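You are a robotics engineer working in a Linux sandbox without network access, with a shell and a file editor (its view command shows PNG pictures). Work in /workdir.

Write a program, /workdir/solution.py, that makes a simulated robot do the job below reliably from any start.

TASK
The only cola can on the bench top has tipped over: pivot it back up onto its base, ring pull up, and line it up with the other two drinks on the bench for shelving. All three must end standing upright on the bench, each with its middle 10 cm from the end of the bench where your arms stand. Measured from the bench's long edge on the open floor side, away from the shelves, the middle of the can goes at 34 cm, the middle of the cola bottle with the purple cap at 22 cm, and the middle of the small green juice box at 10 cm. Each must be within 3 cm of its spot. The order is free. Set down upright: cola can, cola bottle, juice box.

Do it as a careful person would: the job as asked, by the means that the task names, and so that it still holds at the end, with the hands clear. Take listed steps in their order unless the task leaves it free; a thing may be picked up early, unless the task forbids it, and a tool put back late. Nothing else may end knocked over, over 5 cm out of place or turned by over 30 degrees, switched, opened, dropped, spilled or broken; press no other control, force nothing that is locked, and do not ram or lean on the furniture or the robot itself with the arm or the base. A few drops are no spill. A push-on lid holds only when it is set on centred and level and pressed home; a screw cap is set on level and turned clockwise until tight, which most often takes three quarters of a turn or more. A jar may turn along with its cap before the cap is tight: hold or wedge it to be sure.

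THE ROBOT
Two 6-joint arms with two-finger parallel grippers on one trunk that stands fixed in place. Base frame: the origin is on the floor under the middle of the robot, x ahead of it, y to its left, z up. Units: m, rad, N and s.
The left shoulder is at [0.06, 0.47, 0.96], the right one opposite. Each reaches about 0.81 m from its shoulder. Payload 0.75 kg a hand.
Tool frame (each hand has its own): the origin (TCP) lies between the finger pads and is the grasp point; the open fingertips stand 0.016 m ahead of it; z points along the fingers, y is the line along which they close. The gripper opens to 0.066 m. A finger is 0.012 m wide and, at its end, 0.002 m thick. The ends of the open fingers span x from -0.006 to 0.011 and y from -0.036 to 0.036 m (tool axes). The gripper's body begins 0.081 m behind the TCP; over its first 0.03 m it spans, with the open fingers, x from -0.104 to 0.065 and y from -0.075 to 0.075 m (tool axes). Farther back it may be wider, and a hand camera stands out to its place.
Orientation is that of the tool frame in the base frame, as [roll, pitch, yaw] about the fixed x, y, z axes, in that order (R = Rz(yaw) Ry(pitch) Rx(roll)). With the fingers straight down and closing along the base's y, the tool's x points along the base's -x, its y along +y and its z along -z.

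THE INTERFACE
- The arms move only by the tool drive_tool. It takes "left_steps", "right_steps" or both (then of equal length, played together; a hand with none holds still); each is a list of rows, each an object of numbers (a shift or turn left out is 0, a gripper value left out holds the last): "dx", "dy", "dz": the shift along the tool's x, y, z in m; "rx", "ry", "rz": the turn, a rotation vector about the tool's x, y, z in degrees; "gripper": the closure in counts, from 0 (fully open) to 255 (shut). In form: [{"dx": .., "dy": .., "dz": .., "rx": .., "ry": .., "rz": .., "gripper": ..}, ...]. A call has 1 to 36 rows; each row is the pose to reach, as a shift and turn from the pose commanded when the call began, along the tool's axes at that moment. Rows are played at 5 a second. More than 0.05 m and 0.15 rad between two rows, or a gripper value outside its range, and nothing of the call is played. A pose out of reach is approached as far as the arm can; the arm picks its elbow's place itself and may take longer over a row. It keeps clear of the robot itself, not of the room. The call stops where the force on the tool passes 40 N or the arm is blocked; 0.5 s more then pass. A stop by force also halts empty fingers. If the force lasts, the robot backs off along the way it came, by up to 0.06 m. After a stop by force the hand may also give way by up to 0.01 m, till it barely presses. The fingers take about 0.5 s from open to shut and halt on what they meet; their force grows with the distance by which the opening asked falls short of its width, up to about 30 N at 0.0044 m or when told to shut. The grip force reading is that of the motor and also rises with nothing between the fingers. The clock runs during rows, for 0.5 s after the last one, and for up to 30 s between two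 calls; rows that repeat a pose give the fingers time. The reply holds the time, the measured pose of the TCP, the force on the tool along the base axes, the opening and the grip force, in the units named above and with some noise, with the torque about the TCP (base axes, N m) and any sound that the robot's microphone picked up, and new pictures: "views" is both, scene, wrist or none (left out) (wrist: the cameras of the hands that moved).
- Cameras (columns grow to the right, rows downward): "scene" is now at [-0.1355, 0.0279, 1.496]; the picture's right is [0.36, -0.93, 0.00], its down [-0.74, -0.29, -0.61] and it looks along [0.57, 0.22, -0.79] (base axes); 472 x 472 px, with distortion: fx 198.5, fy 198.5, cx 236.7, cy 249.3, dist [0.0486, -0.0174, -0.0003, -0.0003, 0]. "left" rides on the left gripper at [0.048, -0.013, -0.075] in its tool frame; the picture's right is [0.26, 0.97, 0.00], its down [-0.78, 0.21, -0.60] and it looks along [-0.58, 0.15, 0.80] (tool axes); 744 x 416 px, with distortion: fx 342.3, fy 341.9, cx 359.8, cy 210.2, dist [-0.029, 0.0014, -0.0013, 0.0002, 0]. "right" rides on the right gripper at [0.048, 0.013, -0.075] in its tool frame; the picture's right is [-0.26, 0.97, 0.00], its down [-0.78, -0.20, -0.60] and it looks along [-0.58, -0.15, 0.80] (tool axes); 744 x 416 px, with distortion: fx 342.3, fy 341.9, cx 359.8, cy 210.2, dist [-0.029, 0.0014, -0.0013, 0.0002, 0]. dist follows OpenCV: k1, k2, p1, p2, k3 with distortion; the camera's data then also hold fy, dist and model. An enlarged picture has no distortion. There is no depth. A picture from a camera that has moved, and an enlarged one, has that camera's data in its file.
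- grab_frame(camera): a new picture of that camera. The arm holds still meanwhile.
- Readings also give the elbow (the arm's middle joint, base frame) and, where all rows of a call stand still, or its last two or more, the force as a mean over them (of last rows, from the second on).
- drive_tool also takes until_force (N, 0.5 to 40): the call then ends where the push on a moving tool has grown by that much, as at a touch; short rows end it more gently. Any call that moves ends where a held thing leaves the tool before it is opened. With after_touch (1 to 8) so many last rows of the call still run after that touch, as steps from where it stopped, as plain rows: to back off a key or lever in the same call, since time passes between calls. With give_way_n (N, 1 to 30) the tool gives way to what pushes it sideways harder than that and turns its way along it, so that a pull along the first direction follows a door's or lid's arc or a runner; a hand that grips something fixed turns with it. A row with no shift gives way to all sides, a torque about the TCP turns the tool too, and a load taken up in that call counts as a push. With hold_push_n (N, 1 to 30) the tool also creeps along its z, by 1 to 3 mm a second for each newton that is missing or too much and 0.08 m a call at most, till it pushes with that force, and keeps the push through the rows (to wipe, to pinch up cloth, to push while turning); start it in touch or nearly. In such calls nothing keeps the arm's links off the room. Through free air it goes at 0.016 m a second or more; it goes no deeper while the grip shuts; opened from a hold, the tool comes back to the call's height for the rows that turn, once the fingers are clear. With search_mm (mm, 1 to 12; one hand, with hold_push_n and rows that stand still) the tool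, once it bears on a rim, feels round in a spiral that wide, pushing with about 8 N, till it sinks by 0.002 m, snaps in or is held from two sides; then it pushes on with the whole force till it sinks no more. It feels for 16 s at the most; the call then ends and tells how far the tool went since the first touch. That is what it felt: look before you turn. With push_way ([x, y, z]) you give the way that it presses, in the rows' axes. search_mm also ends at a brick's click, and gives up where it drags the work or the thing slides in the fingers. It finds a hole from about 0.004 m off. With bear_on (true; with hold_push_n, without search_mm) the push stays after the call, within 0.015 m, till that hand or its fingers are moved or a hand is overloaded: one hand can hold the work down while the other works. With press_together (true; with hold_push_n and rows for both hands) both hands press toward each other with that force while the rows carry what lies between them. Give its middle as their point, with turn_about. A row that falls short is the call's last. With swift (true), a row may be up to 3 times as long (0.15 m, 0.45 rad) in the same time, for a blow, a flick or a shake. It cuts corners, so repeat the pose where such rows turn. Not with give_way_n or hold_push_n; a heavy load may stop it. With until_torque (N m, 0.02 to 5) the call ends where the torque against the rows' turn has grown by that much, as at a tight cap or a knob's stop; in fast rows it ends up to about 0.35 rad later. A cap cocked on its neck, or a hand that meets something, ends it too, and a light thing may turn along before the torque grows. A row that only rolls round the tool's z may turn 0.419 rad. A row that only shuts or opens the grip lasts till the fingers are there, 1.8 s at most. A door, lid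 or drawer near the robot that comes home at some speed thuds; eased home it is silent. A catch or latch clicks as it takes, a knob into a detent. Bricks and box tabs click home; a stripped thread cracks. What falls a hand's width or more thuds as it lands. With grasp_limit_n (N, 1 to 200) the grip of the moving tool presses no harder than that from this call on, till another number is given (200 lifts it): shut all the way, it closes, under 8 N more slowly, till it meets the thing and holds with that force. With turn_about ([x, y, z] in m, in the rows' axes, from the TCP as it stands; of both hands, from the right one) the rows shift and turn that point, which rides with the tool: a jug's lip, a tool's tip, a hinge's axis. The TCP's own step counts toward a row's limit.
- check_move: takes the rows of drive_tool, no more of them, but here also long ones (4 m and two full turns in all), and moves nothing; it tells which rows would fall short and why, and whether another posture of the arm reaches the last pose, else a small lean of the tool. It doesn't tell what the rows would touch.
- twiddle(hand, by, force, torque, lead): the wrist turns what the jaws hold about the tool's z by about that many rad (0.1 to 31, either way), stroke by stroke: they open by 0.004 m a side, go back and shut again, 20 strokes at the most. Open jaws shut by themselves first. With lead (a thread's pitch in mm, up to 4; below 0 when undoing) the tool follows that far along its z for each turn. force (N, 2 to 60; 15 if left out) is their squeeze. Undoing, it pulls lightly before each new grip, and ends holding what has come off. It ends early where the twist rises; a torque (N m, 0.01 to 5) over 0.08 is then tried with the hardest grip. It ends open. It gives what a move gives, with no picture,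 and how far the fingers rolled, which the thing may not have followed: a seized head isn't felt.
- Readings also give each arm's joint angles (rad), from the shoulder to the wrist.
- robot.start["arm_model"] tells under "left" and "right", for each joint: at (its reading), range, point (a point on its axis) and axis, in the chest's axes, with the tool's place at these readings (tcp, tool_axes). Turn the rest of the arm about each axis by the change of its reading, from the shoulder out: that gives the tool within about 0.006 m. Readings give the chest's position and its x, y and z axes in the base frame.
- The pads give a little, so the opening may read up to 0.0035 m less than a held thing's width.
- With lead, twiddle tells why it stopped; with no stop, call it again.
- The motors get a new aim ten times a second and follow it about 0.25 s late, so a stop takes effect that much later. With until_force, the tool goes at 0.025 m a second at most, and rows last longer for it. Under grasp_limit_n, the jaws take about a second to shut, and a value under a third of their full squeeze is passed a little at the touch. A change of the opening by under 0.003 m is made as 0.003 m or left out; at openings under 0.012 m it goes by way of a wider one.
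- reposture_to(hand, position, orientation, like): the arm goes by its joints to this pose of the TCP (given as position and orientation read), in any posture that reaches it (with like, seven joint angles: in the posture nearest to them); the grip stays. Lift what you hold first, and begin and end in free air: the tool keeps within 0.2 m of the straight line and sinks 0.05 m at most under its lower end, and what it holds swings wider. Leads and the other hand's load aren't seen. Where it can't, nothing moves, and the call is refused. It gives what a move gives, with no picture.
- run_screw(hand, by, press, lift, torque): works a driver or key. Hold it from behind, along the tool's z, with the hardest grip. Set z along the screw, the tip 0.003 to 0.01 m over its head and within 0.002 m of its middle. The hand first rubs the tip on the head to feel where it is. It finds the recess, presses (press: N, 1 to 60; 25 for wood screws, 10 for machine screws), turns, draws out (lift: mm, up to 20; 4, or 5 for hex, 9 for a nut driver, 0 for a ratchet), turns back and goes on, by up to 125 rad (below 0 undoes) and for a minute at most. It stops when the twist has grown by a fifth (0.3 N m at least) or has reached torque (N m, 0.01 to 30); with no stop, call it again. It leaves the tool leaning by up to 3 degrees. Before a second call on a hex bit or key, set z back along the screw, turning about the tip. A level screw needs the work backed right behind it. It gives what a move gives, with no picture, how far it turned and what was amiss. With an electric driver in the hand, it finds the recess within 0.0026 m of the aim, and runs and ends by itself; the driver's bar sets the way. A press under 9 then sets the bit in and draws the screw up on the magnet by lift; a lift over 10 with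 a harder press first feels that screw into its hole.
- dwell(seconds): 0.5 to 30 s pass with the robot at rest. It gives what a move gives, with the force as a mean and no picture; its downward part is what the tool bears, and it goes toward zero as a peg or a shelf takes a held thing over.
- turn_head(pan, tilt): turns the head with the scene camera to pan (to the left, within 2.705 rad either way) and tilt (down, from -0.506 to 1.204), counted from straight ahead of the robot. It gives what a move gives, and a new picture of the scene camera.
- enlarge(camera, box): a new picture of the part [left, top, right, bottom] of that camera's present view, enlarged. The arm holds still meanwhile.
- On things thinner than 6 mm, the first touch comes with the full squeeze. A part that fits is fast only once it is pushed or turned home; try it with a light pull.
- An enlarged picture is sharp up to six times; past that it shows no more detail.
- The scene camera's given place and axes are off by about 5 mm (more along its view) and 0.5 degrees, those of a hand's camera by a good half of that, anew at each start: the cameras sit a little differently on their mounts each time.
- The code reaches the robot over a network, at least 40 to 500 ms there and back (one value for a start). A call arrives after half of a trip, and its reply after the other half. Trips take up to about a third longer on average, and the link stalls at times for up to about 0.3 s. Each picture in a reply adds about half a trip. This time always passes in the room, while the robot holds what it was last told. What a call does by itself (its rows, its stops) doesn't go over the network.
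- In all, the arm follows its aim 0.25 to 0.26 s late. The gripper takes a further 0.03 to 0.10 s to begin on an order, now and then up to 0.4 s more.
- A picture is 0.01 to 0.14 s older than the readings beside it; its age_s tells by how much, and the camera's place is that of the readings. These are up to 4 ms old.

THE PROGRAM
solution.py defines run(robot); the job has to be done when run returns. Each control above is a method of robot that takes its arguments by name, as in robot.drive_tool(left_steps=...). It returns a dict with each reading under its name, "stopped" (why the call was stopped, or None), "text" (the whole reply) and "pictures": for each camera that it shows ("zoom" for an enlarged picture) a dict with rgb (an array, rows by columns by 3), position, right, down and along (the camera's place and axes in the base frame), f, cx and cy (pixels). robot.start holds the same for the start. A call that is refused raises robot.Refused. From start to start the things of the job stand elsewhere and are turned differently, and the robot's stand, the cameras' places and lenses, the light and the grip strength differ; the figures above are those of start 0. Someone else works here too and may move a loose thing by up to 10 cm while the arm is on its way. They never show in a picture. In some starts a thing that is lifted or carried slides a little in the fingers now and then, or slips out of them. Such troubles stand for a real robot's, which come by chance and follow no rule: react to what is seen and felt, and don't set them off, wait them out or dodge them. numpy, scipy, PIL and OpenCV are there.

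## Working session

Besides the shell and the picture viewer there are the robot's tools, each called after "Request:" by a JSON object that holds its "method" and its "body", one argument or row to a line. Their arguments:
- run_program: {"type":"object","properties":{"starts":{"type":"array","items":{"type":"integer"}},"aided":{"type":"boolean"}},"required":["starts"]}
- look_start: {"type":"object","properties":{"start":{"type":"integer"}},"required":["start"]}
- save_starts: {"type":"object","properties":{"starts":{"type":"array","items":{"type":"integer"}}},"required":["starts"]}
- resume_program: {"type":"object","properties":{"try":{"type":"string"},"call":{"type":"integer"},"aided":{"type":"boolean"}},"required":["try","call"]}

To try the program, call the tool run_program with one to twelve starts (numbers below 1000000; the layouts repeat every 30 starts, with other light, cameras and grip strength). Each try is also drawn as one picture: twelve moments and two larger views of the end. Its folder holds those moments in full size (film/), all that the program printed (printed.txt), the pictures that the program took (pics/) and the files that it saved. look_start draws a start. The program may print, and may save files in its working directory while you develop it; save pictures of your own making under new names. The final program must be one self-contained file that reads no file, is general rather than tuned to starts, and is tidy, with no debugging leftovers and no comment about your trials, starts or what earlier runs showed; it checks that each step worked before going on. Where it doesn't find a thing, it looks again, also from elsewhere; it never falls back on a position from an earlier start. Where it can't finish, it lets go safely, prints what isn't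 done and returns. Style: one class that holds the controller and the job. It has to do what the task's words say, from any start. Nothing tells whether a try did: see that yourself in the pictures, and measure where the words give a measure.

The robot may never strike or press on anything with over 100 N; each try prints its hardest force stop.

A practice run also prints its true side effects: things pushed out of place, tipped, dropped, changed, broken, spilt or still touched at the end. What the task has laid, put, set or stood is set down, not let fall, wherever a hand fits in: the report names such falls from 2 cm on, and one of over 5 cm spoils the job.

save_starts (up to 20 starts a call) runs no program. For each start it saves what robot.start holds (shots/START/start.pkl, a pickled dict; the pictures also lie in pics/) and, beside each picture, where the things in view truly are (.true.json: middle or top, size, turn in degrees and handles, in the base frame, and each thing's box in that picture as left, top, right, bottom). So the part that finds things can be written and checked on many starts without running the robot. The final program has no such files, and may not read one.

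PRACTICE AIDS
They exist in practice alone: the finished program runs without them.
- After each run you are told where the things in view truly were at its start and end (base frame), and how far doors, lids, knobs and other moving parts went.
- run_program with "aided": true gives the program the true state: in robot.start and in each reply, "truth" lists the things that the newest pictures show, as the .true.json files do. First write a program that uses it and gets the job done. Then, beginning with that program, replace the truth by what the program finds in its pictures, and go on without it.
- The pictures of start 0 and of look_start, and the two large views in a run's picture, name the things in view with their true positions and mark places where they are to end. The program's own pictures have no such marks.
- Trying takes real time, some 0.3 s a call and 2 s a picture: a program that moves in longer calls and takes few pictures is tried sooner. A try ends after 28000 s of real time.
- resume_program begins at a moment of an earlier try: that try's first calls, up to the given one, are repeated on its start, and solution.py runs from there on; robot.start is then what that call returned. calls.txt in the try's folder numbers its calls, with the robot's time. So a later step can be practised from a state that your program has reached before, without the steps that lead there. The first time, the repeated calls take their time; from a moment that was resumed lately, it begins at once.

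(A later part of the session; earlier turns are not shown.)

```bash
cd /workdir && cat main.py | sed -n 420,1000p
```

```text
    def find_edge(self, view, inward, span, offsets):
        """The straight line where the pale bench top begins: contrast, inward normal and offset."""
        lines = []
        for angle in np.radians(np.arange(-12, 12, 0.25)):
            normal = turn(UP * angle) @ inward
            points = offsets[:, None, None] * normal + span[:, None] * np.cross(UP, normal) + UP * BENCH_Z
            pale = cv2.remap(view["blue"], self.project(view, points).astype(np.float32), None,
                             cv2.INTER_LINEAR, borderMode=cv2.BORDER_REPLICATE)
            rise = (pale[2:] - pale[:-2]).mean(1)
            lines.append((rise.max(), normal, offsets[1 + rise.argmax()]))
        return max(lines, key=lambda line: line[0])

    def find_bench(self, view):
        """The bench's near end and its edge on the floor side, or None."""
        contrasts, normals, offsets = map(np.array, zip(
            self.find_edge(view, [1, 0, 0], np.linspace(0.0, 0.45, 90), np.arange(0.15, 0.55, 0.002)),
            self.find_edge(view, [0, 1, 0], np.linspace(-0.8, -0.35, 90), np.arange(-0.35, 0.15, 0.002))))
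        self.note('bench', contrasts, normals[:, :2].ravel(), offsets * 1e3)  #D
        if contrasts.min() < 0.1 or abs(normals[0] @ normals[1]) > 0.07:
            return None
        return SimpleNamespace(normals=normals, offsets=offsets)

    def from_edges(self, points):
        """Distances from the bench's near end and from its edge on the floor side."""
        return points @ self.bench.normals.T - self.bench.offsets

    def on_bench(self, distances):
        return np.r_[np.linalg.solve(self.bench.normals[:, :2], self.bench.offsets + distances), BENCH_Z]

    def bench_margin(self, point):
        ahead, across = self.from_edges(point)
        return min(ahead, across, WORK_DEPTH - ahead, BENCH_WIDTH - across)

    def survey(self):
        """Finds the bench and the drinks anew: with the head turned several ways, then from the hands."""
        self.things = {}
        for pan, tilt in HEAD_POSES:
            self.scene = self.call("turn_head", pan=pan, tilt=tilt)["pictures"]["scene"]
            overview = self.zoom(WORK_MIDDLE, WORK_RADIUS)
            self.bench = self.find_bench(overview) or self.bench
            for name in self.unseen():
                if self.bench and (thing := self.find_drink(overview, name)):
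                    self.things[name] = thing
            if not self.unseen():
                return
        for hand in PARKING if self.bench else ():
            view = self.without(self.hand_view(hand), self.things.values())
            for name in self.unseen():
                for thing in self.sightings(view, name)[:1]:
                    if self.merit(thing) > 0.42:
                        self.things[name] = thing

    def unseen(self):
        return [name for name in (BOX, BOTTLE, CAN) if name not in self.things]

    def check_unmoved(self, names):
        """Raises where the scene camera shows bare bench in place of one of these drinks."""
        view = self.zoom(WORK_MIDDLE, WORK_RADIUS)
        for name in names:
            thing = self.things[name]
            view["hidden"] = (view["blue"] < 0.3) & (view["masks"][DRINKS[name].paint] < 0.5)
            cover = self.match_colour(view, name, thing.place, thing.axes, 0)[2]
            shift, _, best = self.match_colour(view, name, thing.place, thing.axes, int(0.04 * view["f"]))
            self.note('unmoved', name, cover, shift, best)  #D
            if cover < 0.15 or (best > cover + 0.2 and np.linalg.norm(shift) > 0.015 * view["f"]):
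                raise RuntimeError(f"the {name} is no longer where it was")

    # ---------------------------------------------------------------- the arms

    def call(self, control, **arguments):
        try:
            reply = getattr(self.robot, control)(**arguments)
        except self.robot.Refused as refusal:
            raise RuntimeError(f"{control} was refused: {refusal}") from refusal
        if "left_position" in reply:
            self.reading = reply
        return reply

    def pose(self, hand):
        return (np.array(self.reading[hand + "_position"]),
                Rotation.from_euler("xyz", self.reading[hand + "_orientation"]).as_matrix())

    def joints(self, hand):
        return np.array(self.reading[hand + "_joint angles"])[JOINTS]

    def forward(self, hand, joints):
        """The tool's pose and the Jacobian at these joint angles."""
        arm = self.arms[hand]
        turned, shift = np.eye(3), self.chest
        axles, places = [], []
        for index, angle in zip(JOINTS, joints):
            axle, point = np.array(arm["axis"][index]), np.array(arm["point"][index])
            axles.append(turned @ axle)
            places.append(shift + turned @ point)
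            turned = turned @ turn(axle * (angle - arm["at"][index]))
            shift = places[-1] - turned @ point
        position = shift + turned @ arm["tcp"]
        return position, turned @ np.transpose(arm["tool_axes"]), np.c_[np.cross(axles, position - places), axles].T

    def inverse(self, hand, position, axes, joints):
        """Joint angles for a pose, near the given ones, and whether they reach it."""
        low, high = np.array(self.arms[hand]["range"])[JOINTS].T
        for _ in range(12):
            at, turned, jacobian = self.forward(hand, joints)
            error = np.r_[position - at, turn_vector(axes @ turned.T)]
            if np.abs(error).max() < 2e-4:
                return joints, True
            step = np.linalg.solve(jacobian.T @ jacobian + 1e-4 * np.eye(6), jacobian.T @ error)
            joints = np.clip(joints + step * min(1, 0.3 / np.abs(step).max()), low + 0.05, high - 0.05)
        return joints, False

    @staticmethod
    def between(poses, step, angle):
        """The poses along a path, without its first, at most step (m) and angle (rad) apart."""
        for (start, start_axes), (end, end_axes) in zip(poses, poses[1:]):
            twist = turn_vector(end_axes @ start_axes.T)
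            count = int(np.ceil(max(np.linalg.norm(end - start) / step, np.linalg.norm(twist) / angle, 1)))
            for share in np.arange(1, count + 1) / count:
                yield start + share * (end - start), turn(share * twist) @ start_axes

    def drive(self, hand, path, speed):
        """Moves the tool through a list of poses.

        The joints trail their aim by their friction, so each is led by that much along its way.
        """
        def led(position, axes, joints, lead):
            twist = self.forward(hand, joints)[2] @ lead
            return position + twist[:3], turn(twist[3:]) @ axes, lead

        joints, lead = self.inverse(hand, *self.pose(hand), self.joints(hand))[0], self.lead[hand]
        aims = [led(*self.pose(hand), joints, lead)]
        for position, axes in self.between([self.pose(hand), *path], speed / ROW_RATE, 0.08):
            before, joints = joints, self.inverse(hand, position, axes, joints)[0]
            lead = np.clip(lead + 3 * (joints - before), -FRICTION_LEAD, FRICTION_LEAD)
            aims.append(led(position, axes, joints, lead))
        for first in range(0, len(aims) - 1, MAX_ROWS):
            origin, origin_axes, _ = aims[first]
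            rows = []
            for position, axes, lead in aims[first + 1:first + 1 + MAX_ROWS]:
                row = np.r_[origin_axes.T @ (position - origin), np.degrees(turn_vector(origin_axes.T @ axes))]
                rows.append(dict(zip(("dx", "dy", "dz", "rx", "ry", "rz"), row.tolist())))
            stopped = self.call("drive_tool", **{hand + "_steps": rows})["stopped"]
            self.lead[hand] = lead
            if stopped:
                raise RuntimeError(f"the {hand} arm stopped: {stopped}")
        miss = self.pose(hand)[0] - path[-1][0]
        self.note('drive', hand, self.pose(hand)[0] * 1e3, 'miss', miss * 1e3, np.degrees(turn_vector(self.pose(hand)[1] @ path[-1][1].T)), 'F', self.reading[hand + '_contact_force'], self.reading[hand + '_opening'] * 1e3)  #D
        if np.linalg.norm(miss) > 0.035:
            raise RuntimeError(f"the {hand} hand did not get to its place")
        return miss

    def settle(self, hand, position, axes, slack):
        """Moves the tool to a pose and corrects till it is within the slack along the tool's axes."""
        for _ in range(5):
            if (np.abs(self.drive(hand, [(position, axes)], 0.06) @ axes) < slack).all():
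                return

    def grip(self, hand, closure, force):
        self.call("drive_tool", **{hand + "_steps": [{"gripper": closure}] * 2}, grasp_limit_n=force)
        self.note('grip', hand, closure, self.pose(hand)[0] * 1e3, self.reading[hand + '_opening'] * 1e3, self.reading[hand + '_finger_force'], self.reading['stopped'], peek=True)  #D
        return self.reading[hand + "_opening"]

    # ---------------------------------------------------------------- planning

    @staticmethod
    def parked(hand):
        x, y, heading = PARKING[hand]
        return np.array([x, y, TRAVEL_Z]), hand_axes(heading, 0.3)

    def outward(self, hand, point):
        return level(point - self.shoulders[hand])

    def hover(self, hand, position, axes):
        """A pose above all drinks, near a given one. To be within reach, it leans outward and draws back."""
        outward = self.outward(hand, position)
        more = max(TRAVEL_LEAN - np.arccos(np.clip(-axes[2, 2], -1, 1)), 0)
        axes = turn(more * np.cross(unit(outward), UP)) @ axes
        beyond = max(np.linalg.norm(outward - WRIST_LENGTH * level(axes[:, 2])) - TRAVEL_REACH, 0)
        return level(position) - beyond * unit(outward) + UP * TRAVEL_Z, axes

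    def way_home(self, hand, position, axes):
        return [self.hover(hand, position, axes), self.parked(hand)]

    @staticmethod
    def station(thing, axes, back, up):
        """The tool's pose that far behind and above the one where it grips a thing."""
        ahead = unit(np.cross(axes[:, 1], UP))
        return thing.grip - axes @ GRIPS[thing.name, thing.upright].pad - back * ahead + up * UP, axes

    def rolling_up(self, thing):
        """The poses of a lying drink as it rolls up over the rim of its base."""
        corners = DRINKS[thing.name].meshes[0][0].reshape(-1, 3)
        steps = 18
        rise = turn(unit(np.cross(thing.axes[:, 2], UP)) * np.pi / 2 / steps)
        poses = [thing]
        for _ in range(steps):
            points = thing.place + corners @ thing.axes.T
            rim = points[np.argmin((points @ rise.T)[:, 2])]
            thing = self.thing(thing.name, rim + rise @ (thing.place - rim), rise @ thing.axes)
            poses.append(thing)
        return poses

    def routes(self, thing, goal):
        """Courses of a drink from where it stands to a goal: straight, and bent to either side."""
        shift = level(goal - thing.place)
        side = np.cross(UP, unit(shift))
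        yield 0, [thing, self.thing(thing.name, thing.place + shift, thing.axes)]
        for aside in (0.04, -0.04, 0.09, -0.09, 0.14, -0.14):
            places = thing.place + np.array([0 * side, aside * side, aside * side + shift, shift])
            if min(map(self.bench_margin, places[1:3])) > 0.05:
                yield abs(aside), [self.thing(thing.name, place, thing.axes) for place in places]

    def room(self, points, but):
        """The least distance of some points from the shelves and from all drinks but one."""
        least = BENCH_WIDTH + SHELF_GAP - self.from_edges(points)[:, 1].max()
        for thing in self.things.values():
            if thing.name != but:
                x, y, z = ((points - thing.place) @ thing.axes).T
                for low, high, radius in DRINKS[thing.name].hull:
                    beside, beyond = np.hypot(x, y) - radius, np.maximum(low - z, z - high)
                    least = min(least, np.hypot(np.maximum(beside, 0), np.maximum(beyond, 0)).min())
        return least

    def room_along(self, points, path, but):
        poses = [path[0], *self.between(path, 0.02, 0.2)]
        return self.room(np.concatenate([place + points @ axes.T for place, axes in poses]), but)

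    def reaches(self, hand, path, reach):
        """Whether the arm can follow a path without stretching out or straightening its wrist."""
        wrists = np.array([position - WRIST_LENGTH * axes[:, 2] for position, axes in path])
        if np.linalg.norm(wrists - self.shoulders[hand], axis=1).max() > reach:
            return False
        joints = self.joints(hand)
        for position, axes in self.between([self.pose(hand), *path], 0.06, 0.2):
            joints, reached = self.inverse(hand, position, axes, joints)
            if not reached or joints[4] < LEAST_WRIST_BEND:
                return False
        return True

    def holds(self, course):
        """The ways to take a drink for a course: how awkward each is, the hand and its axes."""
        thing = course[0]
        leans = GRIPS[thing.name, thing.upright].leans
        for hand in PARKING:
            easiest = bearing(self.outward(hand, (thing.grip + course[-1].grip) / 2))
            if not thing.upright:
                headings = [bearing(-thing.axes[:, 2])]
            elif thing.name == BOX:
                headings = bearing(thing.axes[:, 0]) + np.arange(4) * np.pi / 2
            else:
                headings = easiest + np.arange(-5, 6) * 0.22
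            stretch = np.linalg.norm(self.outward(hand, thing.grip))
            for heading, lean in product(headings, leans):
                askew = np.arccos(np.cos(heading - easiest))
                yield askew + abs(lean - leans[0]) + 3 * stretch, hand, hand_axes(heading, lean)

    def plan(self, thing, goal, room, reach):
        """The easiest way to stand a lying drink up, or to carry an upright one to a goal, or None."""
        if (thing.name, thing.upright) not in GRIPS:
            return None
        drink, grip = DRINKS[thing.name], GRIPS[thing.name, thing.upright]
        body = round_mesh([(z, drink.radius, CLEAR) for z in np.linspace(0, drink.hull[0][1], 4)], 12)[0]
        options = []
        for detour, course in self.routes(thing, goal) if thing.upright else [(0, self.rolling_up(thing))]:
            swept = [(pose.place, pose.axes) for pose in course]
            if (self.room_along(body.reshape(-1, 3), swept, thing.name) >= room
                    and self.bench_margin(course[-1].place) > drink.radius):
                options += [(10 * detour + effort, hand, axes, course) for effort, hand, axes in self.holds(course)]
        for _, hand, axes, course in sorted(options, key=lambda option: option[0]):
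            path = [self.station(thing, axes, back, up) for back, up in grip.stations]
            shifts = [pose.grip - thing.grip for pose in course]
            path = [self.hover(hand, *path[0]), *path, *((path[-1][0] + shift, axes) for shift in shifts)]
            path += [(path[-1][0] + UP * RISE, axes), *self.way_home(hand, *path[-1])]
            if self.room_along(HAND_POINTS, path[:-1], thing.name) >= room and self.reaches(hand, path, reach):
                return SimpleNamespace(thing=thing, hand=hand, axes=axes, grip=grip, hover=path[0], shifts=shifts)
        return None

    def spot(self, name):
        return self.on_bench(SPOTS[name])

    def off_spot(self, thing):
        return not thing.upright or np.linalg.norm(level(thing.middle - self.spot(thing.name))) > SPOT_TOLERANCE

    def misplaced(self):
        """The drinks in sight that don't stand on their spots, those that gave the least trouble first."""
        things = [self.things[name] for name in sorted(SPOTS, key=self.failures.get) if name in self.things]
        return [thing for thing in things if self.off_spot(thing)]

    def plans(self):
        """Plans for the next step, the best first, with None for each one that can't be made."""
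        for margins, thing in product(MARGINS, self.misplaced()):
            yield self.plan(thing, self.spot(thing.name), *margins)
        for thing in sorted(self.things.values(), key=lambda thing: not self.off_spot(thing)):
            if thing.upright:
                yield self.sidestep(thing)

    def sidestep(self, thing):
        """A plan that takes a drink to a free place from which the job can go on, or None."""
        places = [self.on_bench(at) for at in product((0.08, 0.18, 0.28), (0.07, 0.18, 0.29, 0.4, 0.51))]
        misplaced = [other.name for other in self.misplaced()]
        for place in sorted(places, key=lambda place: np.linalg.norm(place - thing.place))[:8]:
            if plan := self.plan(thing, place, *MARGINS[-1]):
                self.things[thing.name] = self.thing(thing.name, place, thing.axes)
                helps = any(self.plan(self.things[name], self.spot(name), *MARGINS[1]) for name in misplaced)
                self.things[thing.name] = thing
                if helps:
                    return plan
        return None

    # ---------------------------------------------------------------- handling

    @staticmethod
    def squared(axes, thing):
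        """The hand's axes, turned as little as will make the jaws close squarely on a thing."""
        closing = axes[:, 1] @ thing.axes * (1 - UP)
        if thing.name == BOX:
            closing *= np.abs(closing) == np.abs(closing).max()
        return turn(np.cross(axes[:, 1], thing.axes @ unit(closing))) @ axes

    def look_closely(self, hand, thing, reach):
        view = self.hand_view(hand)
        seen = self.fit_near(view, thing, reach)
        self.note('near', hand, (seen.grip - thing.grip) * 1e3, np.degrees(turn_vector(seen.axes @ thing.axes.T)), 'tool', (seen.grip - self.pose(hand)[0]) @ self.pose(hand)[1] * 1e3, 'mount', self.mounts[hand][0] * 1e3, self.mounts[hand][1], fit=seen, view=view)  #D
        if seen.support < 0.4 or np.linalg.norm(seen.grip - thing.grip) > 1.5 * reach:
            raise RuntimeError(f"the {hand} hand's camera doesn't show the {thing.name} where it was")
        return seen

    def take(self, plan):
        """Brings the open hand round a drink, station by station by its camera, and grips it."""
        hand, thing, axes, grip = plan.hand, plan.thing, plan.axes, plan.grip
        self.drive(hand, [plan.hover], 0.15)
        self.check_unmoved(self.things)
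        reach, slack = 0.035, 0.01
        for back, up in grip.stations + grip.stations[-1:] * 4:
            self.settle(hand, *self.station(thing, axes, back, up), slack)
            self.check_unmoved(name for name in self.things if name != thing.name)
            thing = self.look_closely(hand, thing, reach)
            axes = self.squared(axes, thing)
            reach, slack = 0.012, 0.7 * np.array(grip.slack)
            position, now = self.pose(hand)
            if (np.abs((thing.grip - position) @ now - grip.pad) < grip.slack).all():
                break
        else:
            raise RuntimeError(f"the {hand} hand did not get round the {thing.name}")
        self.grip(hand, 255, grip.force)
        self.check_held(plan)

    def holding(self, plan):
        narrowest, widest = plan.grip.widths
        return narrowest < self.reading[plan.hand + "_opening"] < widest

    def check_held(self, plan):
        if not self.holding(plan):
            raise RuntimeError(f"the {plan.thing.name} is not held as it should be")

    def pivot(self, plan):
        """Raises the can's top along an arc. It swivels between the fingertips while its base stays down."""
        start, axes = self.pose(plan.hand)
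        sinking = np.linspace(0, 0.002, len(plan.shifts))
        path = [(start + shift - UP * sink, axes) for shift, sink in zip(plan.shifts, sinking)]
        for part in (path[1:7], path[7:12], path[12:]):
            miss = self.drive(plan.hand, part, 0.04)
            self.note('pivot', peek=True)  #D
            self.check_held(plan)
        self.set_down(plan.hand, max(miss[2], 0))

    def carry(self, plan):
        """Carries a drink just above the bench, so that it can't fall far."""
        start, axes = self.pose(plan.hand)
        path = [(start + UP * LIFT + shift, axes) for shift in plan.shifts]
        self.settle(plan.hand, *path[0], 0.004)
        self.note('lifted', peek=True)  #D
        for pose in self.between(path, 0.07, 1):
            self.check_held(plan)
            self.drive(plan.hand, [pose], 0.05)
            self.note('carried', peek=True)  #D
        self.check_held(plan)
        self.set_down(plan.hand)

    def set_down(self, hand, pressed=0.0):
        """Lowers a held drink in small steps till the bench keeps the hand from following, then eases off."""
        step = 0.004
        for _ in range(16):
            if pressed > 2.2 * step:
                break
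            position, axes = self.pose(hand)
            short = self.drive(hand, [(position - UP * step, axes)], 0.02)[2]
            pressed = pressed + short if short > step / 2 else max(short, 0)
        self.rise(hand, step / 2)
        self.note('down', peek=True)  #D

    def rise(self, hand, height):
        position, axes = self.pose(hand)
        self.drive(hand, [(position + UP * height, axes)], 0.05)

    def park(self, hand):
        """Takes the hand out of the scene camera's way."""
        if np.linalg.norm(self.pose(hand)[0] - self.parked(hand)[0]) > 0.03:
            self.drive(hand, self.way_home(hand, *self.pose(hand)), 0.15)

    def perform(self, plan):
        """Carries out a plan. Whatever happens, the drink is put down before the hand opens."""
        try:
            self.take(plan)
            if plan.thing.upright:
                self.carry(plan)
            else:
                self.pivot(plan)
        except RuntimeError:
            if self.holding(plan):
                self.set_down(plan.hand)
            raise
        finally:
            self.grip(plan.hand, 0, plan.grip.force)
            self.rise(plan.hand, RISE)

    # ---------------------------------------------------------------- the job

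    def work(self):
        for steps_left in reversed(range(MAX_STEPS)):
            plan = None
            try:
                for hand in PARKING:
                    self.park(hand)
                self.survey()
                if not steps_left or not self.misplaced() or not (plan := next(filter(None, self.plans()), None)):
                    break
                self.note('PLAN', plan.thing.name, plan.hand, 'heading', bearing(np.cross(plan.axes[:, 1], UP)), 'lean', np.arccos(min(1, -plan.axes[2, 2])), plan.shifts[1] * 1e3, plan.shifts[-1] * 1e3)  #D
                self.perform(plan)
            except RuntimeError as trouble:
                print(f"Looking again, as {trouble}")
                self.note('TROUBLE', trouble)  #D
                if plan:
                    self.failures[plan.thing.name] += 1
        self.report()

    def report(self):
        undone = [f"the {name} was not found" for name in self.unseen()]
        undone += [f"the {thing.name} is not {'on its spot' if thing.upright else 'upright'}"
                   for thing in self.misplaced()]
        print(f"Not done: {'; '.join(undone)}." if undone else "Done: all three drinks stand on their spots.")


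def run(robot):
    DrinkRow(robot).work()
```

```bash
cd /workdir && cat dev.py build.py ed.py; ls; ls runs
```

```text
import pickle, time, traceback
np.set_printoptions(precision=1, suppress=True, linewidth=250)
def _truth(rep):
    t = rep.get('truth', [])
    if isinstance(t, dict): t = t['things']
    return {a['name']: a for a in t}
class Dev(DrinkRow):
    def __init__(s, robot):
        super().__init__(robot); s.log = [('start', {}, robot.start)]; s.out = open('out.txt', 'w'); s.fits = []
        s.T = _truth(robot.start); s.aided = bool(s.T)
    def call(s, control, **a):
        r = super().call(control, **a); s.log.append((control, a, r))
        for n, t in _truth(r).items():
            o = s.T.get(n); s.T[n] = t
            if n in SPOTS and (o is None or np.abs(np.subtract(o['centre'], t['centre'])).max() > 0.0005 or o['tilt'] != t['tilt']):
                print('      TRUE', n, np.array(t['centre']) * 1e3, 'yaw', t['yaw'], 'tilt', t['tilt'], file=s.out)
        if 'sound' in r.get('text', '') or 'heard' in r.get('text', ''):
            print('      SOUND', [l for l in r['text'].splitlines() if 'sound' in l or 'heard' in l], file=s.out)
        return r
    def note(s, *a, rough=None, fit=None, view=None, peek=False):
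        a = ['%.2f' % x if isinstance(x, (float, np.floating)) else x for x in a]
        if rough: a += ['rough %.2f %.2f' % (rough.support, rough.cover), rough.upright]
        if fit:
            a += ['fit %.2f %.2f' % (fit.support, fit.cover)]
            if rough: a += [fit.upright, s.from_edges(fit.middle) * 1e3]
            s.fits.append((len(s.log) - 1, a[0], fit.name, fit.place, fit.axes, view['position'], fit.support, fit.cover))
        print(len(s.log) - 1, s.reading['time_s'], *a, file=s.out)
        if peek and s.aided: s.call('grab_frame', camera='scene')
def run(robot):
    d = Dev(robot)
    try: d.work()
    finally:
        d.out.close(); pickle.dump((d.log, d.fits), open('log.pkl', 'wb'))
import sys
src=open('main.py').read()
if sys.argv[1]=='dev': src+=open('dev.py').read()
else: src=''.join(l for l in src.splitlines(True) if not l.rstrip().endswith('#D'))
open('solution.py','w').write(src)
class Ed:
    def __init__(s,f='main.py'): s.f=f; s.t=open(f).read()
    def rep(s,a,b):
        assert s.t.count(a)==1,(s.t.count(a),a); s.t=s.t.replace(a,b)
    def span(s,a,b,new):
        assert s.t.count(a)==1,(s.t.count(a),a); i=s.t.index(a); j=s.t.index(b,i+1); s.t=s.t[:i]+new+s.t[j:]
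    def save(s): open(s.f,'w').write(s.t)
base.py
build.py
dev.py
ed.py
fits.py
kin.py
main.py
mont.py
old
p_find.py
p_head.py
p_motion.py
p_vision.py
pics
runs
shots
solution.py
start0
t10.py
t11.py
t12.py
t13.py
t14.py
t7.py
t8.py
t9.py
tab.py
v
vt.py
002_start1
004_start0
005_start0
006_start0
006_start7
007_start12
007_start21
007_start3
007_start7
007_start8
008_start0
008_start12
009_start0
009_start1
009_start10
009_start15
009_start16
009_start2
009_start22
009_start23
009_start26
009_start27
009_start4
009_start9
010_start0
010_start9
```

```bash
cd /workdir && python build.py dev && python -c "import solution"
```

```text
(no output)
```

Request:
{"method": "run_program", "body": {
  "starts": [0,9,2,7],
  "aided": true
}}

```text
start 0: the program ran to its end; ended at 178 s after 186 calls; force stops 0; side effects: none; picture: runs/011_start0/film.png
truly, at the start (base frame, m): cola can middle [0.403, 0.364, 0.833], turned 45.0 degrees; restocking bench top [1.17, 0.245, 0.8], turned 90.0 degrees; cola bottle middle [0.607, 0.072, 0.913], turned -23.0 degrees; juice box middle [0.426, -0.087, 0.859], turned 35.0 degrees; lid middle [0.426, -0.087, 0.916], turned 35.0 degrees; bottle cap middle [0.607, 0.072, 1.021], turned -23.0 degrees
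truly, at the end (base frame, m): cola can middle [0.394, 0.218, 0.858], turned 53.0 degrees; restocking bench top [1.17, 0.245, 0.8], turned 90.0 degrees; cola bottle middle [0.392, 0.109, 0.913], turned -24.0 degrees; juice box middle [0.392, -0.018, 0.859], turned 34.0 degrees; ring pull middle [0.394, 0.218, 0.914], turned to -0.0 degrees (shut 0.0, open 100.0); bottle cap middle [0.392, 0.109, 1.021], turned -23.0 degrees; lid middle [0.392, -0.018, 0.916], turned 34.0 degrees
truly, parts that move: ring pull turns from 0 (shut) to 100 (open) degrees: -0 at the start, -0 to -0 on the way, -0 at the end; left bench drawer slides from 0 (shut) to 380 (open) mm: 0 at the start, 0 to 0 on the way, 0 at the end
Looking again, as the left hand's camera doesn't show the cola bottle where it was
Done: all three drinks stand on their spots.

start 9: the program ran to its end; ended at 289 s after 236 calls; force stops 0; side effects: none; picture: runs/011_start9/film.png
truly, at the start (base frame, m): cola can middle [0.403, 0.364, 0.833], turned 45.0 degrees; restocking bench top [1.17, 0.245, 0.8], turned 90.0 degrees; cola bottle middle [0.527, 0.188, 0.913], turned -32.0 degrees; juice box middle [0.474, -0.026, 0.859], turned 91.0 degrees; lid middle [0.474, -0.026, 0.916], turned 91.0 degrees; bottle cap middle [0.527, 0.188, 1.021], turned -32.0 degrees; left bench drawer middle [0.632, 0.041, 0.681], slid to 0.0 (shut 0.0, open 0.38)
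truly, at the end (base frame, m): cola can middle [0.389, 0.212, 0.858], turned 65.0 degrees; restocking bench top [1.17, 0.245, 0.8], turned 90.0 degrees; cola bottle middle [0.396, 0.097, 0.913], turned -25.0 degrees; juice box middle [0.393, -0.016, 0.859], turned 90.0 degrees; ring pull middle [0.39, 0.212, 0.914], turned to -0.0 degrees (shut 0.0, open 100.0); bottle cap middle [0.396, 0.097, 1.021], turned -25.0 degrees; lid middle [0.393, -0.016, 0.916], turned 90.0 degrees
truly, parts that move: left bench drawer slides from 0 (shut) to 380 (open) mm: 0 at the start, 0 to 0 on the way, 0 at the end; ring pull turns from 0 (shut) to 100 (open) degrees: -0 at the start, -0 to -0 on the way, -0 at the end
Done: all three drinks stand on their spots.

start 2: the program ran to its end; ended at 729 s after 729 calls; force stops 14, the hardest at 40 N; side effects: none; picture: runs/011_start2/film.png
truly, at the start (base frame, m): cola can middle [0.453, 0.365, 0.833], turned 45.0 degrees; restocking bench top [1.22, 0.245, 0.8], turned 90.0 degrees; cola bottle middle [0.678, 0.092, 0.913], turned -14.0 degrees; juice box middle [0.524, -0.081, 0.859], turned -30.0 degrees; lid middle [0.524, -0.081, 0.916], turned -30.0 degrees; bottle cap middle [0.678, 0.092, 1.021], turned -14.0 degrees
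truly, at the end (base frame, m): cola can middle [0.451, 0.222, 0.858], turned 55.0 degrees; restocking bench top [1.22, 0.245, 0.8], turned 90.0 degrees; cola bottle middle [0.683, 0.11, 0.913], turned -14.0 degrees; juice box middle [0.443, -0.02, 0.859], turned -32.0 degrees; ring pull middle [0.451, 0.222, 0.914], turned to -0.0 degrees (shut 0.0, open 100.0); lid middle [0.443, -0.02, 0.916], turned -32.0 degrees
truly, parts that move: ring pull turns from 0 (shut) to 100 (open) degrees: -0 at the start, -0 to -0 on the way, -0 at the end; left bench drawer slides from 0 (shut) to 380 (open) mm: 0 at the start, 0 to 0 on the way, 0 at the end
ped in row 2 (left hand): the force on the tool passed its limit at 40 N (the readings are from after the stop); the commanded pose is now the measured one
Looking again, as the left arm stopped: stopped in row 2 (left hand): the force on the tool passed its limit at 40 N (the readings are from after the stop); the commanded pose is now the measured one
Looking again, as the left arm stopped: stopped in row 1 (left hand): the force on the tool passed its limit at 40 N (the readings are from after the stop); the commanded pose is now the measured one
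Looking again, as the left arm stopped: stopped in row 1 (left hand): the force on the tool passed its limit at 40 N (the readings are from after the stop); the commanded pose is now the measured one
Looking again, as the left arm stopped: stopped in row 2 (left hand): the force on the tool passed its limit at 40 N (the readings are from after the stop); the commanded pose is now the measured one
Looking again, as the left arm stopped: stopped in row 1 (left hand): the force on the tool passed its limit at 40 N (the readings are from after the stop); the commanded pose is now the measured one
Looking again, as the left hand's camera doesn't show the cola bottle where it was
Looking again, as the left hand's camera doesn't show the cola bottle where it was
Looking again, as the left arm stopped: stopped in row 1 (left hand): the force on the tool passed its limit at 40 N (the readings are from after the stop); the commanded pose is now the measured one
Looking again, as the left hand's camera doesn't show the cola bottle where it was
Looking again, as the left hand's camera doesn't show the cola bottle where it was
Looking again, as the left hand's camera doesn't show the cola bottle where it was
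Looking again, as the left hand's camera doesn't show the cola bottle where it was
Looking again, as the left arm stopped: stopped in row 2 (left hand): the force on the tool passed its limit at 40 N (the readings are from after the stop); the commanded pose is now the measured one
Looking again, as the left arm stopped: stopped in row 1 (left hand): the force on the tool passed its limit at 40 N (the readings are from after the stop); the commanded pose is now the measured one
Looking again, as the left arm stopped: stopped in row 2 (left hand): the force on the tool passed its limit at 40 N (the readings are from after the stop); the commanded pose is now the measured one
Not done: the cola bottle is not on its spot.

start 7: the program ran to its end; ended at 313 s after 314 calls; force stops 4, the hardest at 40 N; side effects: none; picture: runs/011_start7/film.png
truly, at the start (base frame, m): cola can middle [0.453, 0.364, 0.833], turned 45.0 degrees; restocking bench top [1.22, 0.245, 0.8], turned 90.0 degrees; cola bottle middle [0.671, 0.068, 0.913], turned -68.0 degrees; juice box middle [0.605, -0.046, 0.859], turned -53.0 degrees; lid middle [0.605, -0.046, 0.916], turned -53.0 degrees; bottle cap middle [0.671, 0.068, 1.021], turned -68.0 degrees
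truly, at the end (base frame, m): cola can middle [0.445, 0.221, 0.858], turned 52.0 degrees; restocking bench top [1.22, 0.245, 0.8], turned 90.0 degrees; cola bottle middle [0.438, 0.1, 0.913], turned -72.0 degrees; juice box middle [0.443, -0.018, 0.859], turned -55.0 degrees; ring pull middle [0.445, 0.22, 0.914], turned to -0.0 degrees (shut 0.0, open 100.0); bottle cap middle [0.438, 0.1, 1.021], turned -72.0 degrees; lid middle [0.443, -0.018, 0.916], turned -55.0 degrees
truly, parts that move: ring pull turns from 0 (shut) to 100 (open) degrees: -0 at the start, -0 to -0 on the way, -0 at the end; left bench drawer slides from 0 (shut) to 380 (open) mm: 0 at the start, 0 to 0 on the way, 0 at the end
Looking again, as the left arm stopped: stopped in row 1 (left hand): the force on the tool passed its limit at 40 N (the readings are from after the stop); the commanded pose is now the measured one
Looking again, as the left arm stopped: stopped in row 2 (left hand): the force on the tool passed its limit at 40 N (the readings are from after the stop); the commanded pose is now the measured one
Looking again, as the left arm stopped: stopped in row 2 (left hand): the force on the tool passed its limit at 40 N (the readings are from after the stop); the commanded pose is now the measured one
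Looking again, as the right arm stopped: stopped in row 2 (right hand): the force on the tool passed its limit at 40 N (the readings are from after the stop); the commanded pose is now the measured one
Done: all three drinks stand on their spots.
```

```bash
cd /workdir && grep -n -E "PLAN|TROUBLE" runs/011_start2/out.txt | cut -c1-200 | head -30; awk '/PLAN cola bottle/{c++} c>=1 && c<=2' runs/011_start2/out.txt | cut -c1-220
```

```text
7:7 8.6 PLAN cola can left heading -0.79 lean 0.00 [ 2.3 -2.3  8.4] [ 97.9 -97.8  78.3]
56:42 44.4 PLAN cola can left heading -0.45 lean 0.30 [-82.5 -88.4   0. ] [-82.5 -88.4   0. ]
116:84 81.5 PLAN juice box right heading 1.06 lean 0.50 [-84.   61.8   0. ] [-84.   61.8   0. ]
168:119 115.5 PLAN cola bottle left heading -0.20 lean 1.40 [-236.5    9.3    0. ] [-236.5    9.3    0. ]
201:144 142.0 TROUBLE the left arm stopped: stopped in row 1 (left hand): the force on the tool passed its limit at 40 N (the readings are from after the stop); the commanded pose is now the measured 
207:150 147.7 PLAN cola bottle left heading -0.20 lean 1.40 [-237.5    7.8    0. ] [-237.5    7.8    0. ]
249:179 176.1 TROUBLE the left arm stopped: stopped in row 1 (left hand): the force on the tool passed its limit at 40 N (the readings are from after the stop); the commanded pose is now the measured 
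255:185 181.8 PLAN cola bottle left heading -0.20 lean 1.40 [-239.8    5.3    0. ] [-239.8    5.3    0. ]
295:212 210.5 TROUBLE the left arm stopped: stopped in row 1 (left hand): the force on the tool passed its limit at 40 N (the readings are from after the stop); the commanded pose is now the measured 
301:218 216.2 PLAN cola bottle left heading -0.20 lean 1.40 [-241.2    6.     0. ] [-241.2    6.     0. ]
335:243 243.1 TROUBLE the left arm stopped: stopped in row 1 (left hand): the force on the tool passed its limit at 40 N (the readings are from after the stop); the commanded pose is now the measured 
341:249 248.8 PLAN cola bottle left heading -0.20 lean 1.40 [-243.1    7.1    0. ] [-243.1    7.1    0. ]
386:280 277.7 TROUBLE the left arm stopped: stopped in row 2 (left hand): the force on the tool passed its limit at 40 N (the readings are from after the stop); the commanded pose is now the measured 
392:286 283.6 PLAN cola bottle left heading -0.20 lean 1.40 [-242.4    5.9    0. ] [-242.4    5.9    0. ]
434:314 312.0 TROUBLE the left arm stopped: stopped in row 2 (left hand): the force on the tool passed its limit at 40 N (the readings are from after the stop); the commanded pose is now the measured 
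440:320 317.7 PLAN cola bottle left heading -0.20 lean 1.40 [-242.8    3.9    0. ] [-242.8    3.9    0. ]
479:347 346.5 TROUBLE the left arm stopped: stopped in row 1 (left hand): the force on the tool passed its limit at 40 N (the readings are from after the stop); the commanded pose is now the measured 
485:353 352.2 PLAN cola bottle left heading -0.20 lean 1.40 [-244.2    5.3    0. ] [-244.2    5.3    0. ]
522:379 379.6 TROUBLE the left arm stopped: stopped in row 1 (left hand): the force on the tool passed its limit at 40 N (the readings are from after the stop); the commanded pose is now the measured 
528:385 385.3 PLAN cola bottle left heading -0.20 lean 1.40 [-243.6    6.     0. ] [-243.6    6.     0. ]
573:416 414.8 TROUBLE the left arm stopped: stopped in row 2 (left hand): the force on the tool passed its limit at 40 N (the readings are from after the stop); the commanded pose is now the measured 
579:422 420.6 PLAN cola bottle left heading -0.19 lean 1.40 [-247.3    5.1    0. ] [-247.3    5.1    0. ]
618:452 450.3 TROUBLE the left arm stopped: stopped in row 1 (left hand): the force on the tool passed its limit at 40 N (the readings are from after the stop); the commanded pose is now the measured 
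624:458 456.0 PLAN cola bottle left heading -0.19 lean 1.40 [-247.9    3.6    0. ] [-247.9    3.6    0. ]
643:472 471.8 TROUBLE the left hand's camera doesn't show the cola bottle where it was
649:478 477.5 PLAN cola bottle left heading -0.19 lean 1.40 [-247.9    3.6    0. ] [-247.9    3.6    0. ]
668:492 493.3 TROUBLE the left hand's camera doesn't show the cola bottle where it was
674:498 499.1 PLAN cola bottle left heading -0.19 lean 1.40 [-247.9    3.6    0. ] [-247.9    3.6    0. ]
709:524 526.1 TROUBLE the left arm stopped: stopped in row 1 (left hand): the force on the tool passed its limit at 40 N (the readings are from after the stop); the commanded pose is now the measured 
715:530 531.8 PLAN cola bottle left heading -0.19 lean 1.40 [-248.     2.3    0. ] [-248.     2.3    0. ]
119 115.5 PLAN cola bottle left heading -0.20 lean 1.40 [-236.5    9.3    0. ] [-236.5    9.3    0. ]
120 121.8 drive left [ 533.   143.1 1116.6] miss [ 0.2  0.1 -3.4] [0.2 0.5 0.1] F [-10.2, 12.4, -1.8] 65.80
121 121.8 unmoved juice box 0.65 [-1.  0.] 0.66
121 121.8 unmoved cola bottle 0.68 [ 0. -1.] 0.68
121 121.8 unmoved cola can 0.75 [-1. -1.] 0.78
122 124.2 drive left [ 580.3  111.4 1053.1] miss [1.7 0.1 1.1] [ 0.1 -0.1  0.2] F [-13.9, 10.8, 1.1] 65.80
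123 124.2 unmoved juice box 0.64 [-1.  0.] 0.65
123 124.2 unmoved cola can 0.73 [-1. -1.] 0.77
124 124.2 near left [ -8.2   8.8 -11.6] [-1.5 -0.4  0.6] tool [30.7  6.1 97.5] mount [0.4 0.2 5.5] 0.83 fit 0.90 0.99
125 126.3 drive left [ 623.6  107.8 1013.1] miss [-0.7 -1.4 -1.3] [ 0.3 -0.  -0.2] F [-15.8, 11.6, 2.5] 65.80
126 126.3 unmoved juice box 0.65 [-1.  0.] 0.66
126 126.3 unmoved cola can 0.75 [-1. -1.] 0.78
127 126.3 near left [3.2 3.  2.8] [-0.3  1.8  1.1] tool [-4.9  5.2 50.3] mount [0.4 0.2 5.5] 0.83 fit 0.88 0.99
128 128.3 drive left [ 672.1  103.5 1012.8] miss [ 0.5  0.3 -0.4] [-0.3  0.2  0.1] F [-18.8, 13.0, 2.1] 65.80
129 128.3 unmoved juice box 0.64 [-1.  0.] 0.66
129 128.3 unmoved cola can 0.76 [-1. -1.] 0.80
130 128.3 near left [-1.9 -1.5  3.7] [-0.5  0.  -0.2] tool [-0.1 -2.4  0.4] mount [0.4 0.2 5.5] 0.83 fit 0.85 0.99
      TRUE cola bottle [678.  93. 913.] yaw -14.0 tilt 0
131 131.2 grip left 255 [ 673.   102.6 1013. ] 27.90 17.30 None
133 132.3 drive left [ 673.3  101.6 1014.2] miss [  0.3  -1.  -11.8] [ 0.2  1.2 -0.1] F [-7.7, 3.2, -7.2] 27.90
      TRUE cola bottle [680.  94. 916.] yaw -14.0 tilt 0
134 133.2 drive left [ 674.   102.3 1016.8] miss [ 1.  -0.3 -9.2] [0.2 0.5 0.2] F [7.4, -4.5, -8.8] 27.90
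      TRUE cola bottle [679.  96. 914.] yaw -14.0 tilt 1
135 134.0 drive left [ 674.1  102.8 1015.8] miss [  1.1   0.2 -10.2] [1.  0.7 0.1] F [12.7, -8.8, -12.4] 27.70
      TRUE cola bottle [678.  95. 913.] yaw -15.0 tilt 0
      TRUE cola bottle [679.  94. 913.] yaw -15.0 tilt 0
137 136.2 drive left [ 673.6  101.2 1013.4] miss [ 0.3 -0.9  3.4] [-0.5 -0.4 -0.1] F [-1.7, 2.3, 4.6] 27.70
138 137.2 drive left [ 673.9  101.6 1012.9] miss [0.3 0.4 3.5] [-0.  -0.5  0.3] F [-3.3, 2.2, 7.7] 27.70
139 138.2 drive left [ 674.4  101.4 1012.6] miss [ 0.5 -0.2  3.7] [ 0.  -0.3 -0.1] F [1.2, -1.4, 8.3] 27.70
140 139.0 drive left [ 674.5  101.6 1012.8] miss [ 0.1  0.2 -1.8] [-0.   0.   0.1] F [-1.0, 0.2, 4.2] 27.70
140 139.0 down
142 140.4 grip left 0 [ 674.3  102.3 1009.9] 65.70 0.10 None
144 142.0 drive left [ 675.2  100.  1021.1] miss [  0.9  -2.3 -23.8] [ 1.2  1.3 -0.6] F [-2.1, -0.1, -8.0] 65.70
144 142.0 TROUBLE the left arm stopped: stopped in row 1 (left hand): the force on the tool passed its limit at 40 N (the readings are from after the stop); the commanded pose is now the measured one
145 146.6 drive left [ 325.1  382.5 1128. ] miss [-4.9  2.5  8. ] [-1.6 -1.5  0.4] F [1.5, -2.4, -8.6] 65.70
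147 147.7 bench [0.4 0.4] [ 1. -0.  0.  1.] [ 342. -120.]
148 147.7 find juice box rough 0.67 0.66 True fit 0.67 0.73 True [102.9  98.9]
149 147.7 find cola bottle rough 0.74 0.70 True fit 0.75 0.79 True [337.6 212.2]
150 147.7 find cola can rough 0.61 0.80 True fit 0.76 0.83 True [109.8 340.6]
150 147.7 PLAN cola bottle left heading -0.20 lean 1.40 [-237.5    7.8    0. ] [-237.5    7.8    0. ]
151 154.1 drive left [ 532.4  143.4 1113.9] miss [-1.4 -0.8 -6.1] [ 0.8  0.5 -0.1] F [-8.6, 12.4, -1.6] 65.70
152 154.1 unmoved juice box 0.65 [-1.  0.] 0.66
152 154.1 unmoved cola bottle 0.68 [ 0. -1.] 0.69
152 154.1 unmoved cola can 0.75 [-1. -1.] 0.78
153 156.3 drive left [ 581.5  112.4 1052.6] miss [ 1.8 -0.2  0.6] [-0.2 -0.1  0.1] F [-13.7, 10.6, 0.1] 65.70
154 156.3 unmoved juice box 0.65 [-1.  0.] 0.67
154 156.3 unmoved cola can 0.73 [-1. -1.] 0.77
155 156.3 near left [ -7.9   9.  -11.5] [-1.5 -0.4  0. ] tool [30.3  7.1 97.5] mount [0.4 0.2 5.5] 0.83 fit 0.90 0.99
156 158.4 drive left [ 626.   109.3 1013.7] miss [ 0.3 -1.5 -0.7] [ 0.4  0.1 -0.3] F [-14.5, 11.1, 2.2] 65.70
157 158.4 unmoved juice box 0.64 [-1.  0.] 0.65
157 158.4 unmoved cola can 0.75 [-1. -1.] 0.78
158 158.4 near left [2.4 2.8 2.7] [-0.4  2.   0.2] tool [-4.   4.9 48.6] mount [0.4 0.2 5.5] 0.83 fit 0.89 0.99
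159 160.2 drive left [ 672.2  104.8 1012. ] miss [-0.1  0.1 -1.1] [-0.1  0.2 -0.1] F [-18.1, 11.8, 1.5] 65.70
160 160.2 unmoved juice box 0.64 [-1.  0.] 0.66
160 160.2 unmoved cola can 0.76 [-1. -1.] 0.80
161 160.2 near left [-1.7 -1.2  3.7] [-0.2 -0.1 -0.4] tool [-0.9 -1.8  0.8] mount [0.4 0.2 5.5] 0.83 fit 0.88 0.98
162 161.5 drive left [ 670.9  102.4 1015. ] miss [ 0.4 -1.1 -1.8] [0.  0.1 0.3] F [-7.5, 7.0, -3.5] 65.70
163 161.5 unmoved juice box 0.64 [-1.  0.] 0.65
163 161.5 unmoved cola can 0.76 [-1. -1.] 0.79
164 161.5 near left [ 1.2 -0.2  0.9] [ 0.1  0.4 -0.3] tool [0.6 0.9 3.2] mount [0.4 0.2 5.5] 0.83 fit 0.87 0.99
165 164.2 grip left 255 [ 670.9  102.4 1015.1] 29.30 16.90 None
      TRUE cola bottle [679.  93. 913.] yaw -15.0 tilt 0
167 165.4 drive left [ 671.3  101.5 1016.1] miss [  0.4  -0.9 -12. ] [ 0.2  0.8 -0.2] F [-2.5, 2.4, -4.8] 29.30
      TRUE cola bottle [680.  95. 913.] yaw -15.0 tilt 1
168 166.4 drive left [ 671.7  102.6 1016.5] miss [  0.8   0.2 -11.6] [0.6 1.  0.2] F [-1.2, 1.3, -6.9] 29.30
      TRUE cola bottle [680.  94. 915.] yaw -15.0 tilt 1
169 167.3 drive left [ 671.5  101.8 1018.2] miss [ 0.6 -0.6 -9.9] [0.4 0.6 0. ] F [13.7, -10.6, -13.7] 29.10
      TRUE cola bottle [681.  95. 915.] yaw -15.0 tilt 1
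170 168.1 drive left [ 671.6  101.  1018.8] miss [ 0.7 -1.4 -9.3] [ 0.8  0.5 -0.3] F [19.6, -14.8, -17.2] 29.10
      TRUE cola bottle [680.  95. 914.] yaw -15.0 tilt 1
      TRUE cola bottle [680.  95. 913.] yaw -15.0 tilt 1
172 170.2 drive left [ 671.4  101.2 1015.5] miss [ 0.4 -0.5  3. ] [ 0.1 -0.2 -0.1] F [-3.1, 2.9, 3.7] 29.10
      TRUE cola bottle [680.  94. 913.] yaw -15.0 tilt 1
173 171.2 drive left [ 671.9  101.1 1015. ] miss [ 0.5 -0.1  3.5] [-0.  -0.5  0.1] F [-2.4, 2.3, 7.9] 29.10
174 172.3 drive left [ 672.3  101.3 1014.6] miss [0.4 0.2 3.6] [ 0.1 -0.3 -0.1] F [1.0, 0.5, 8.9] 29.10
      TRUE cola bottle [681.  95. 913.] yaw -15.0 tilt 1
175 173.1 drive left [ 672.6  101.8 1014.8] miss [ 0.3  0.5 -1.8] [0.1 0.2 0.2] F [-10.2, 9.5, 5.9] 29.00
175 173.1 down
      TRUE cola bottle [681.  96. 913.] yaw -16.0 tilt 0
177 174.5 grip left 0 [ 672.7  100.2 1010.9] 65.90 0.00 None
179 176.1 drive left [ 672.9   99.3 1023.4] miss [  0.2  -0.9 -22.5] [ 1.2  1.4 -0.2] F [-2.8, -0.1, -7.4] 65.90
179 176.1 TROUBLE the left arm stopped: stopped in row 1 (left hand): the force on the tool passed its limit at 40 N (the readings are from after the stop); the commanded pose is now the measured one
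180 180.7 drive left [ 325.3  383.3 1127.7] miss [-4.7  3.3  7.7] [-1.7 -1.8  0.2] F [1.3, -2.3, -7.3] 65.90
182 181.8 bench [0.4 0.4] [ 1. -0.  0.  1.] [ 342. -120.]
183 181.8 find juice box rough 0.67 0.66 True fit 0.67 0.73 True [102.9  98.9]
184 181.8 find cola bottle rough 0.74 0.70 True fit 0.76 0.79 True [339.8 214.7]
185 181.8 find cola can rough 0.61 0.79 True fit 0.76 0.83 True [109.8 340.6]
```

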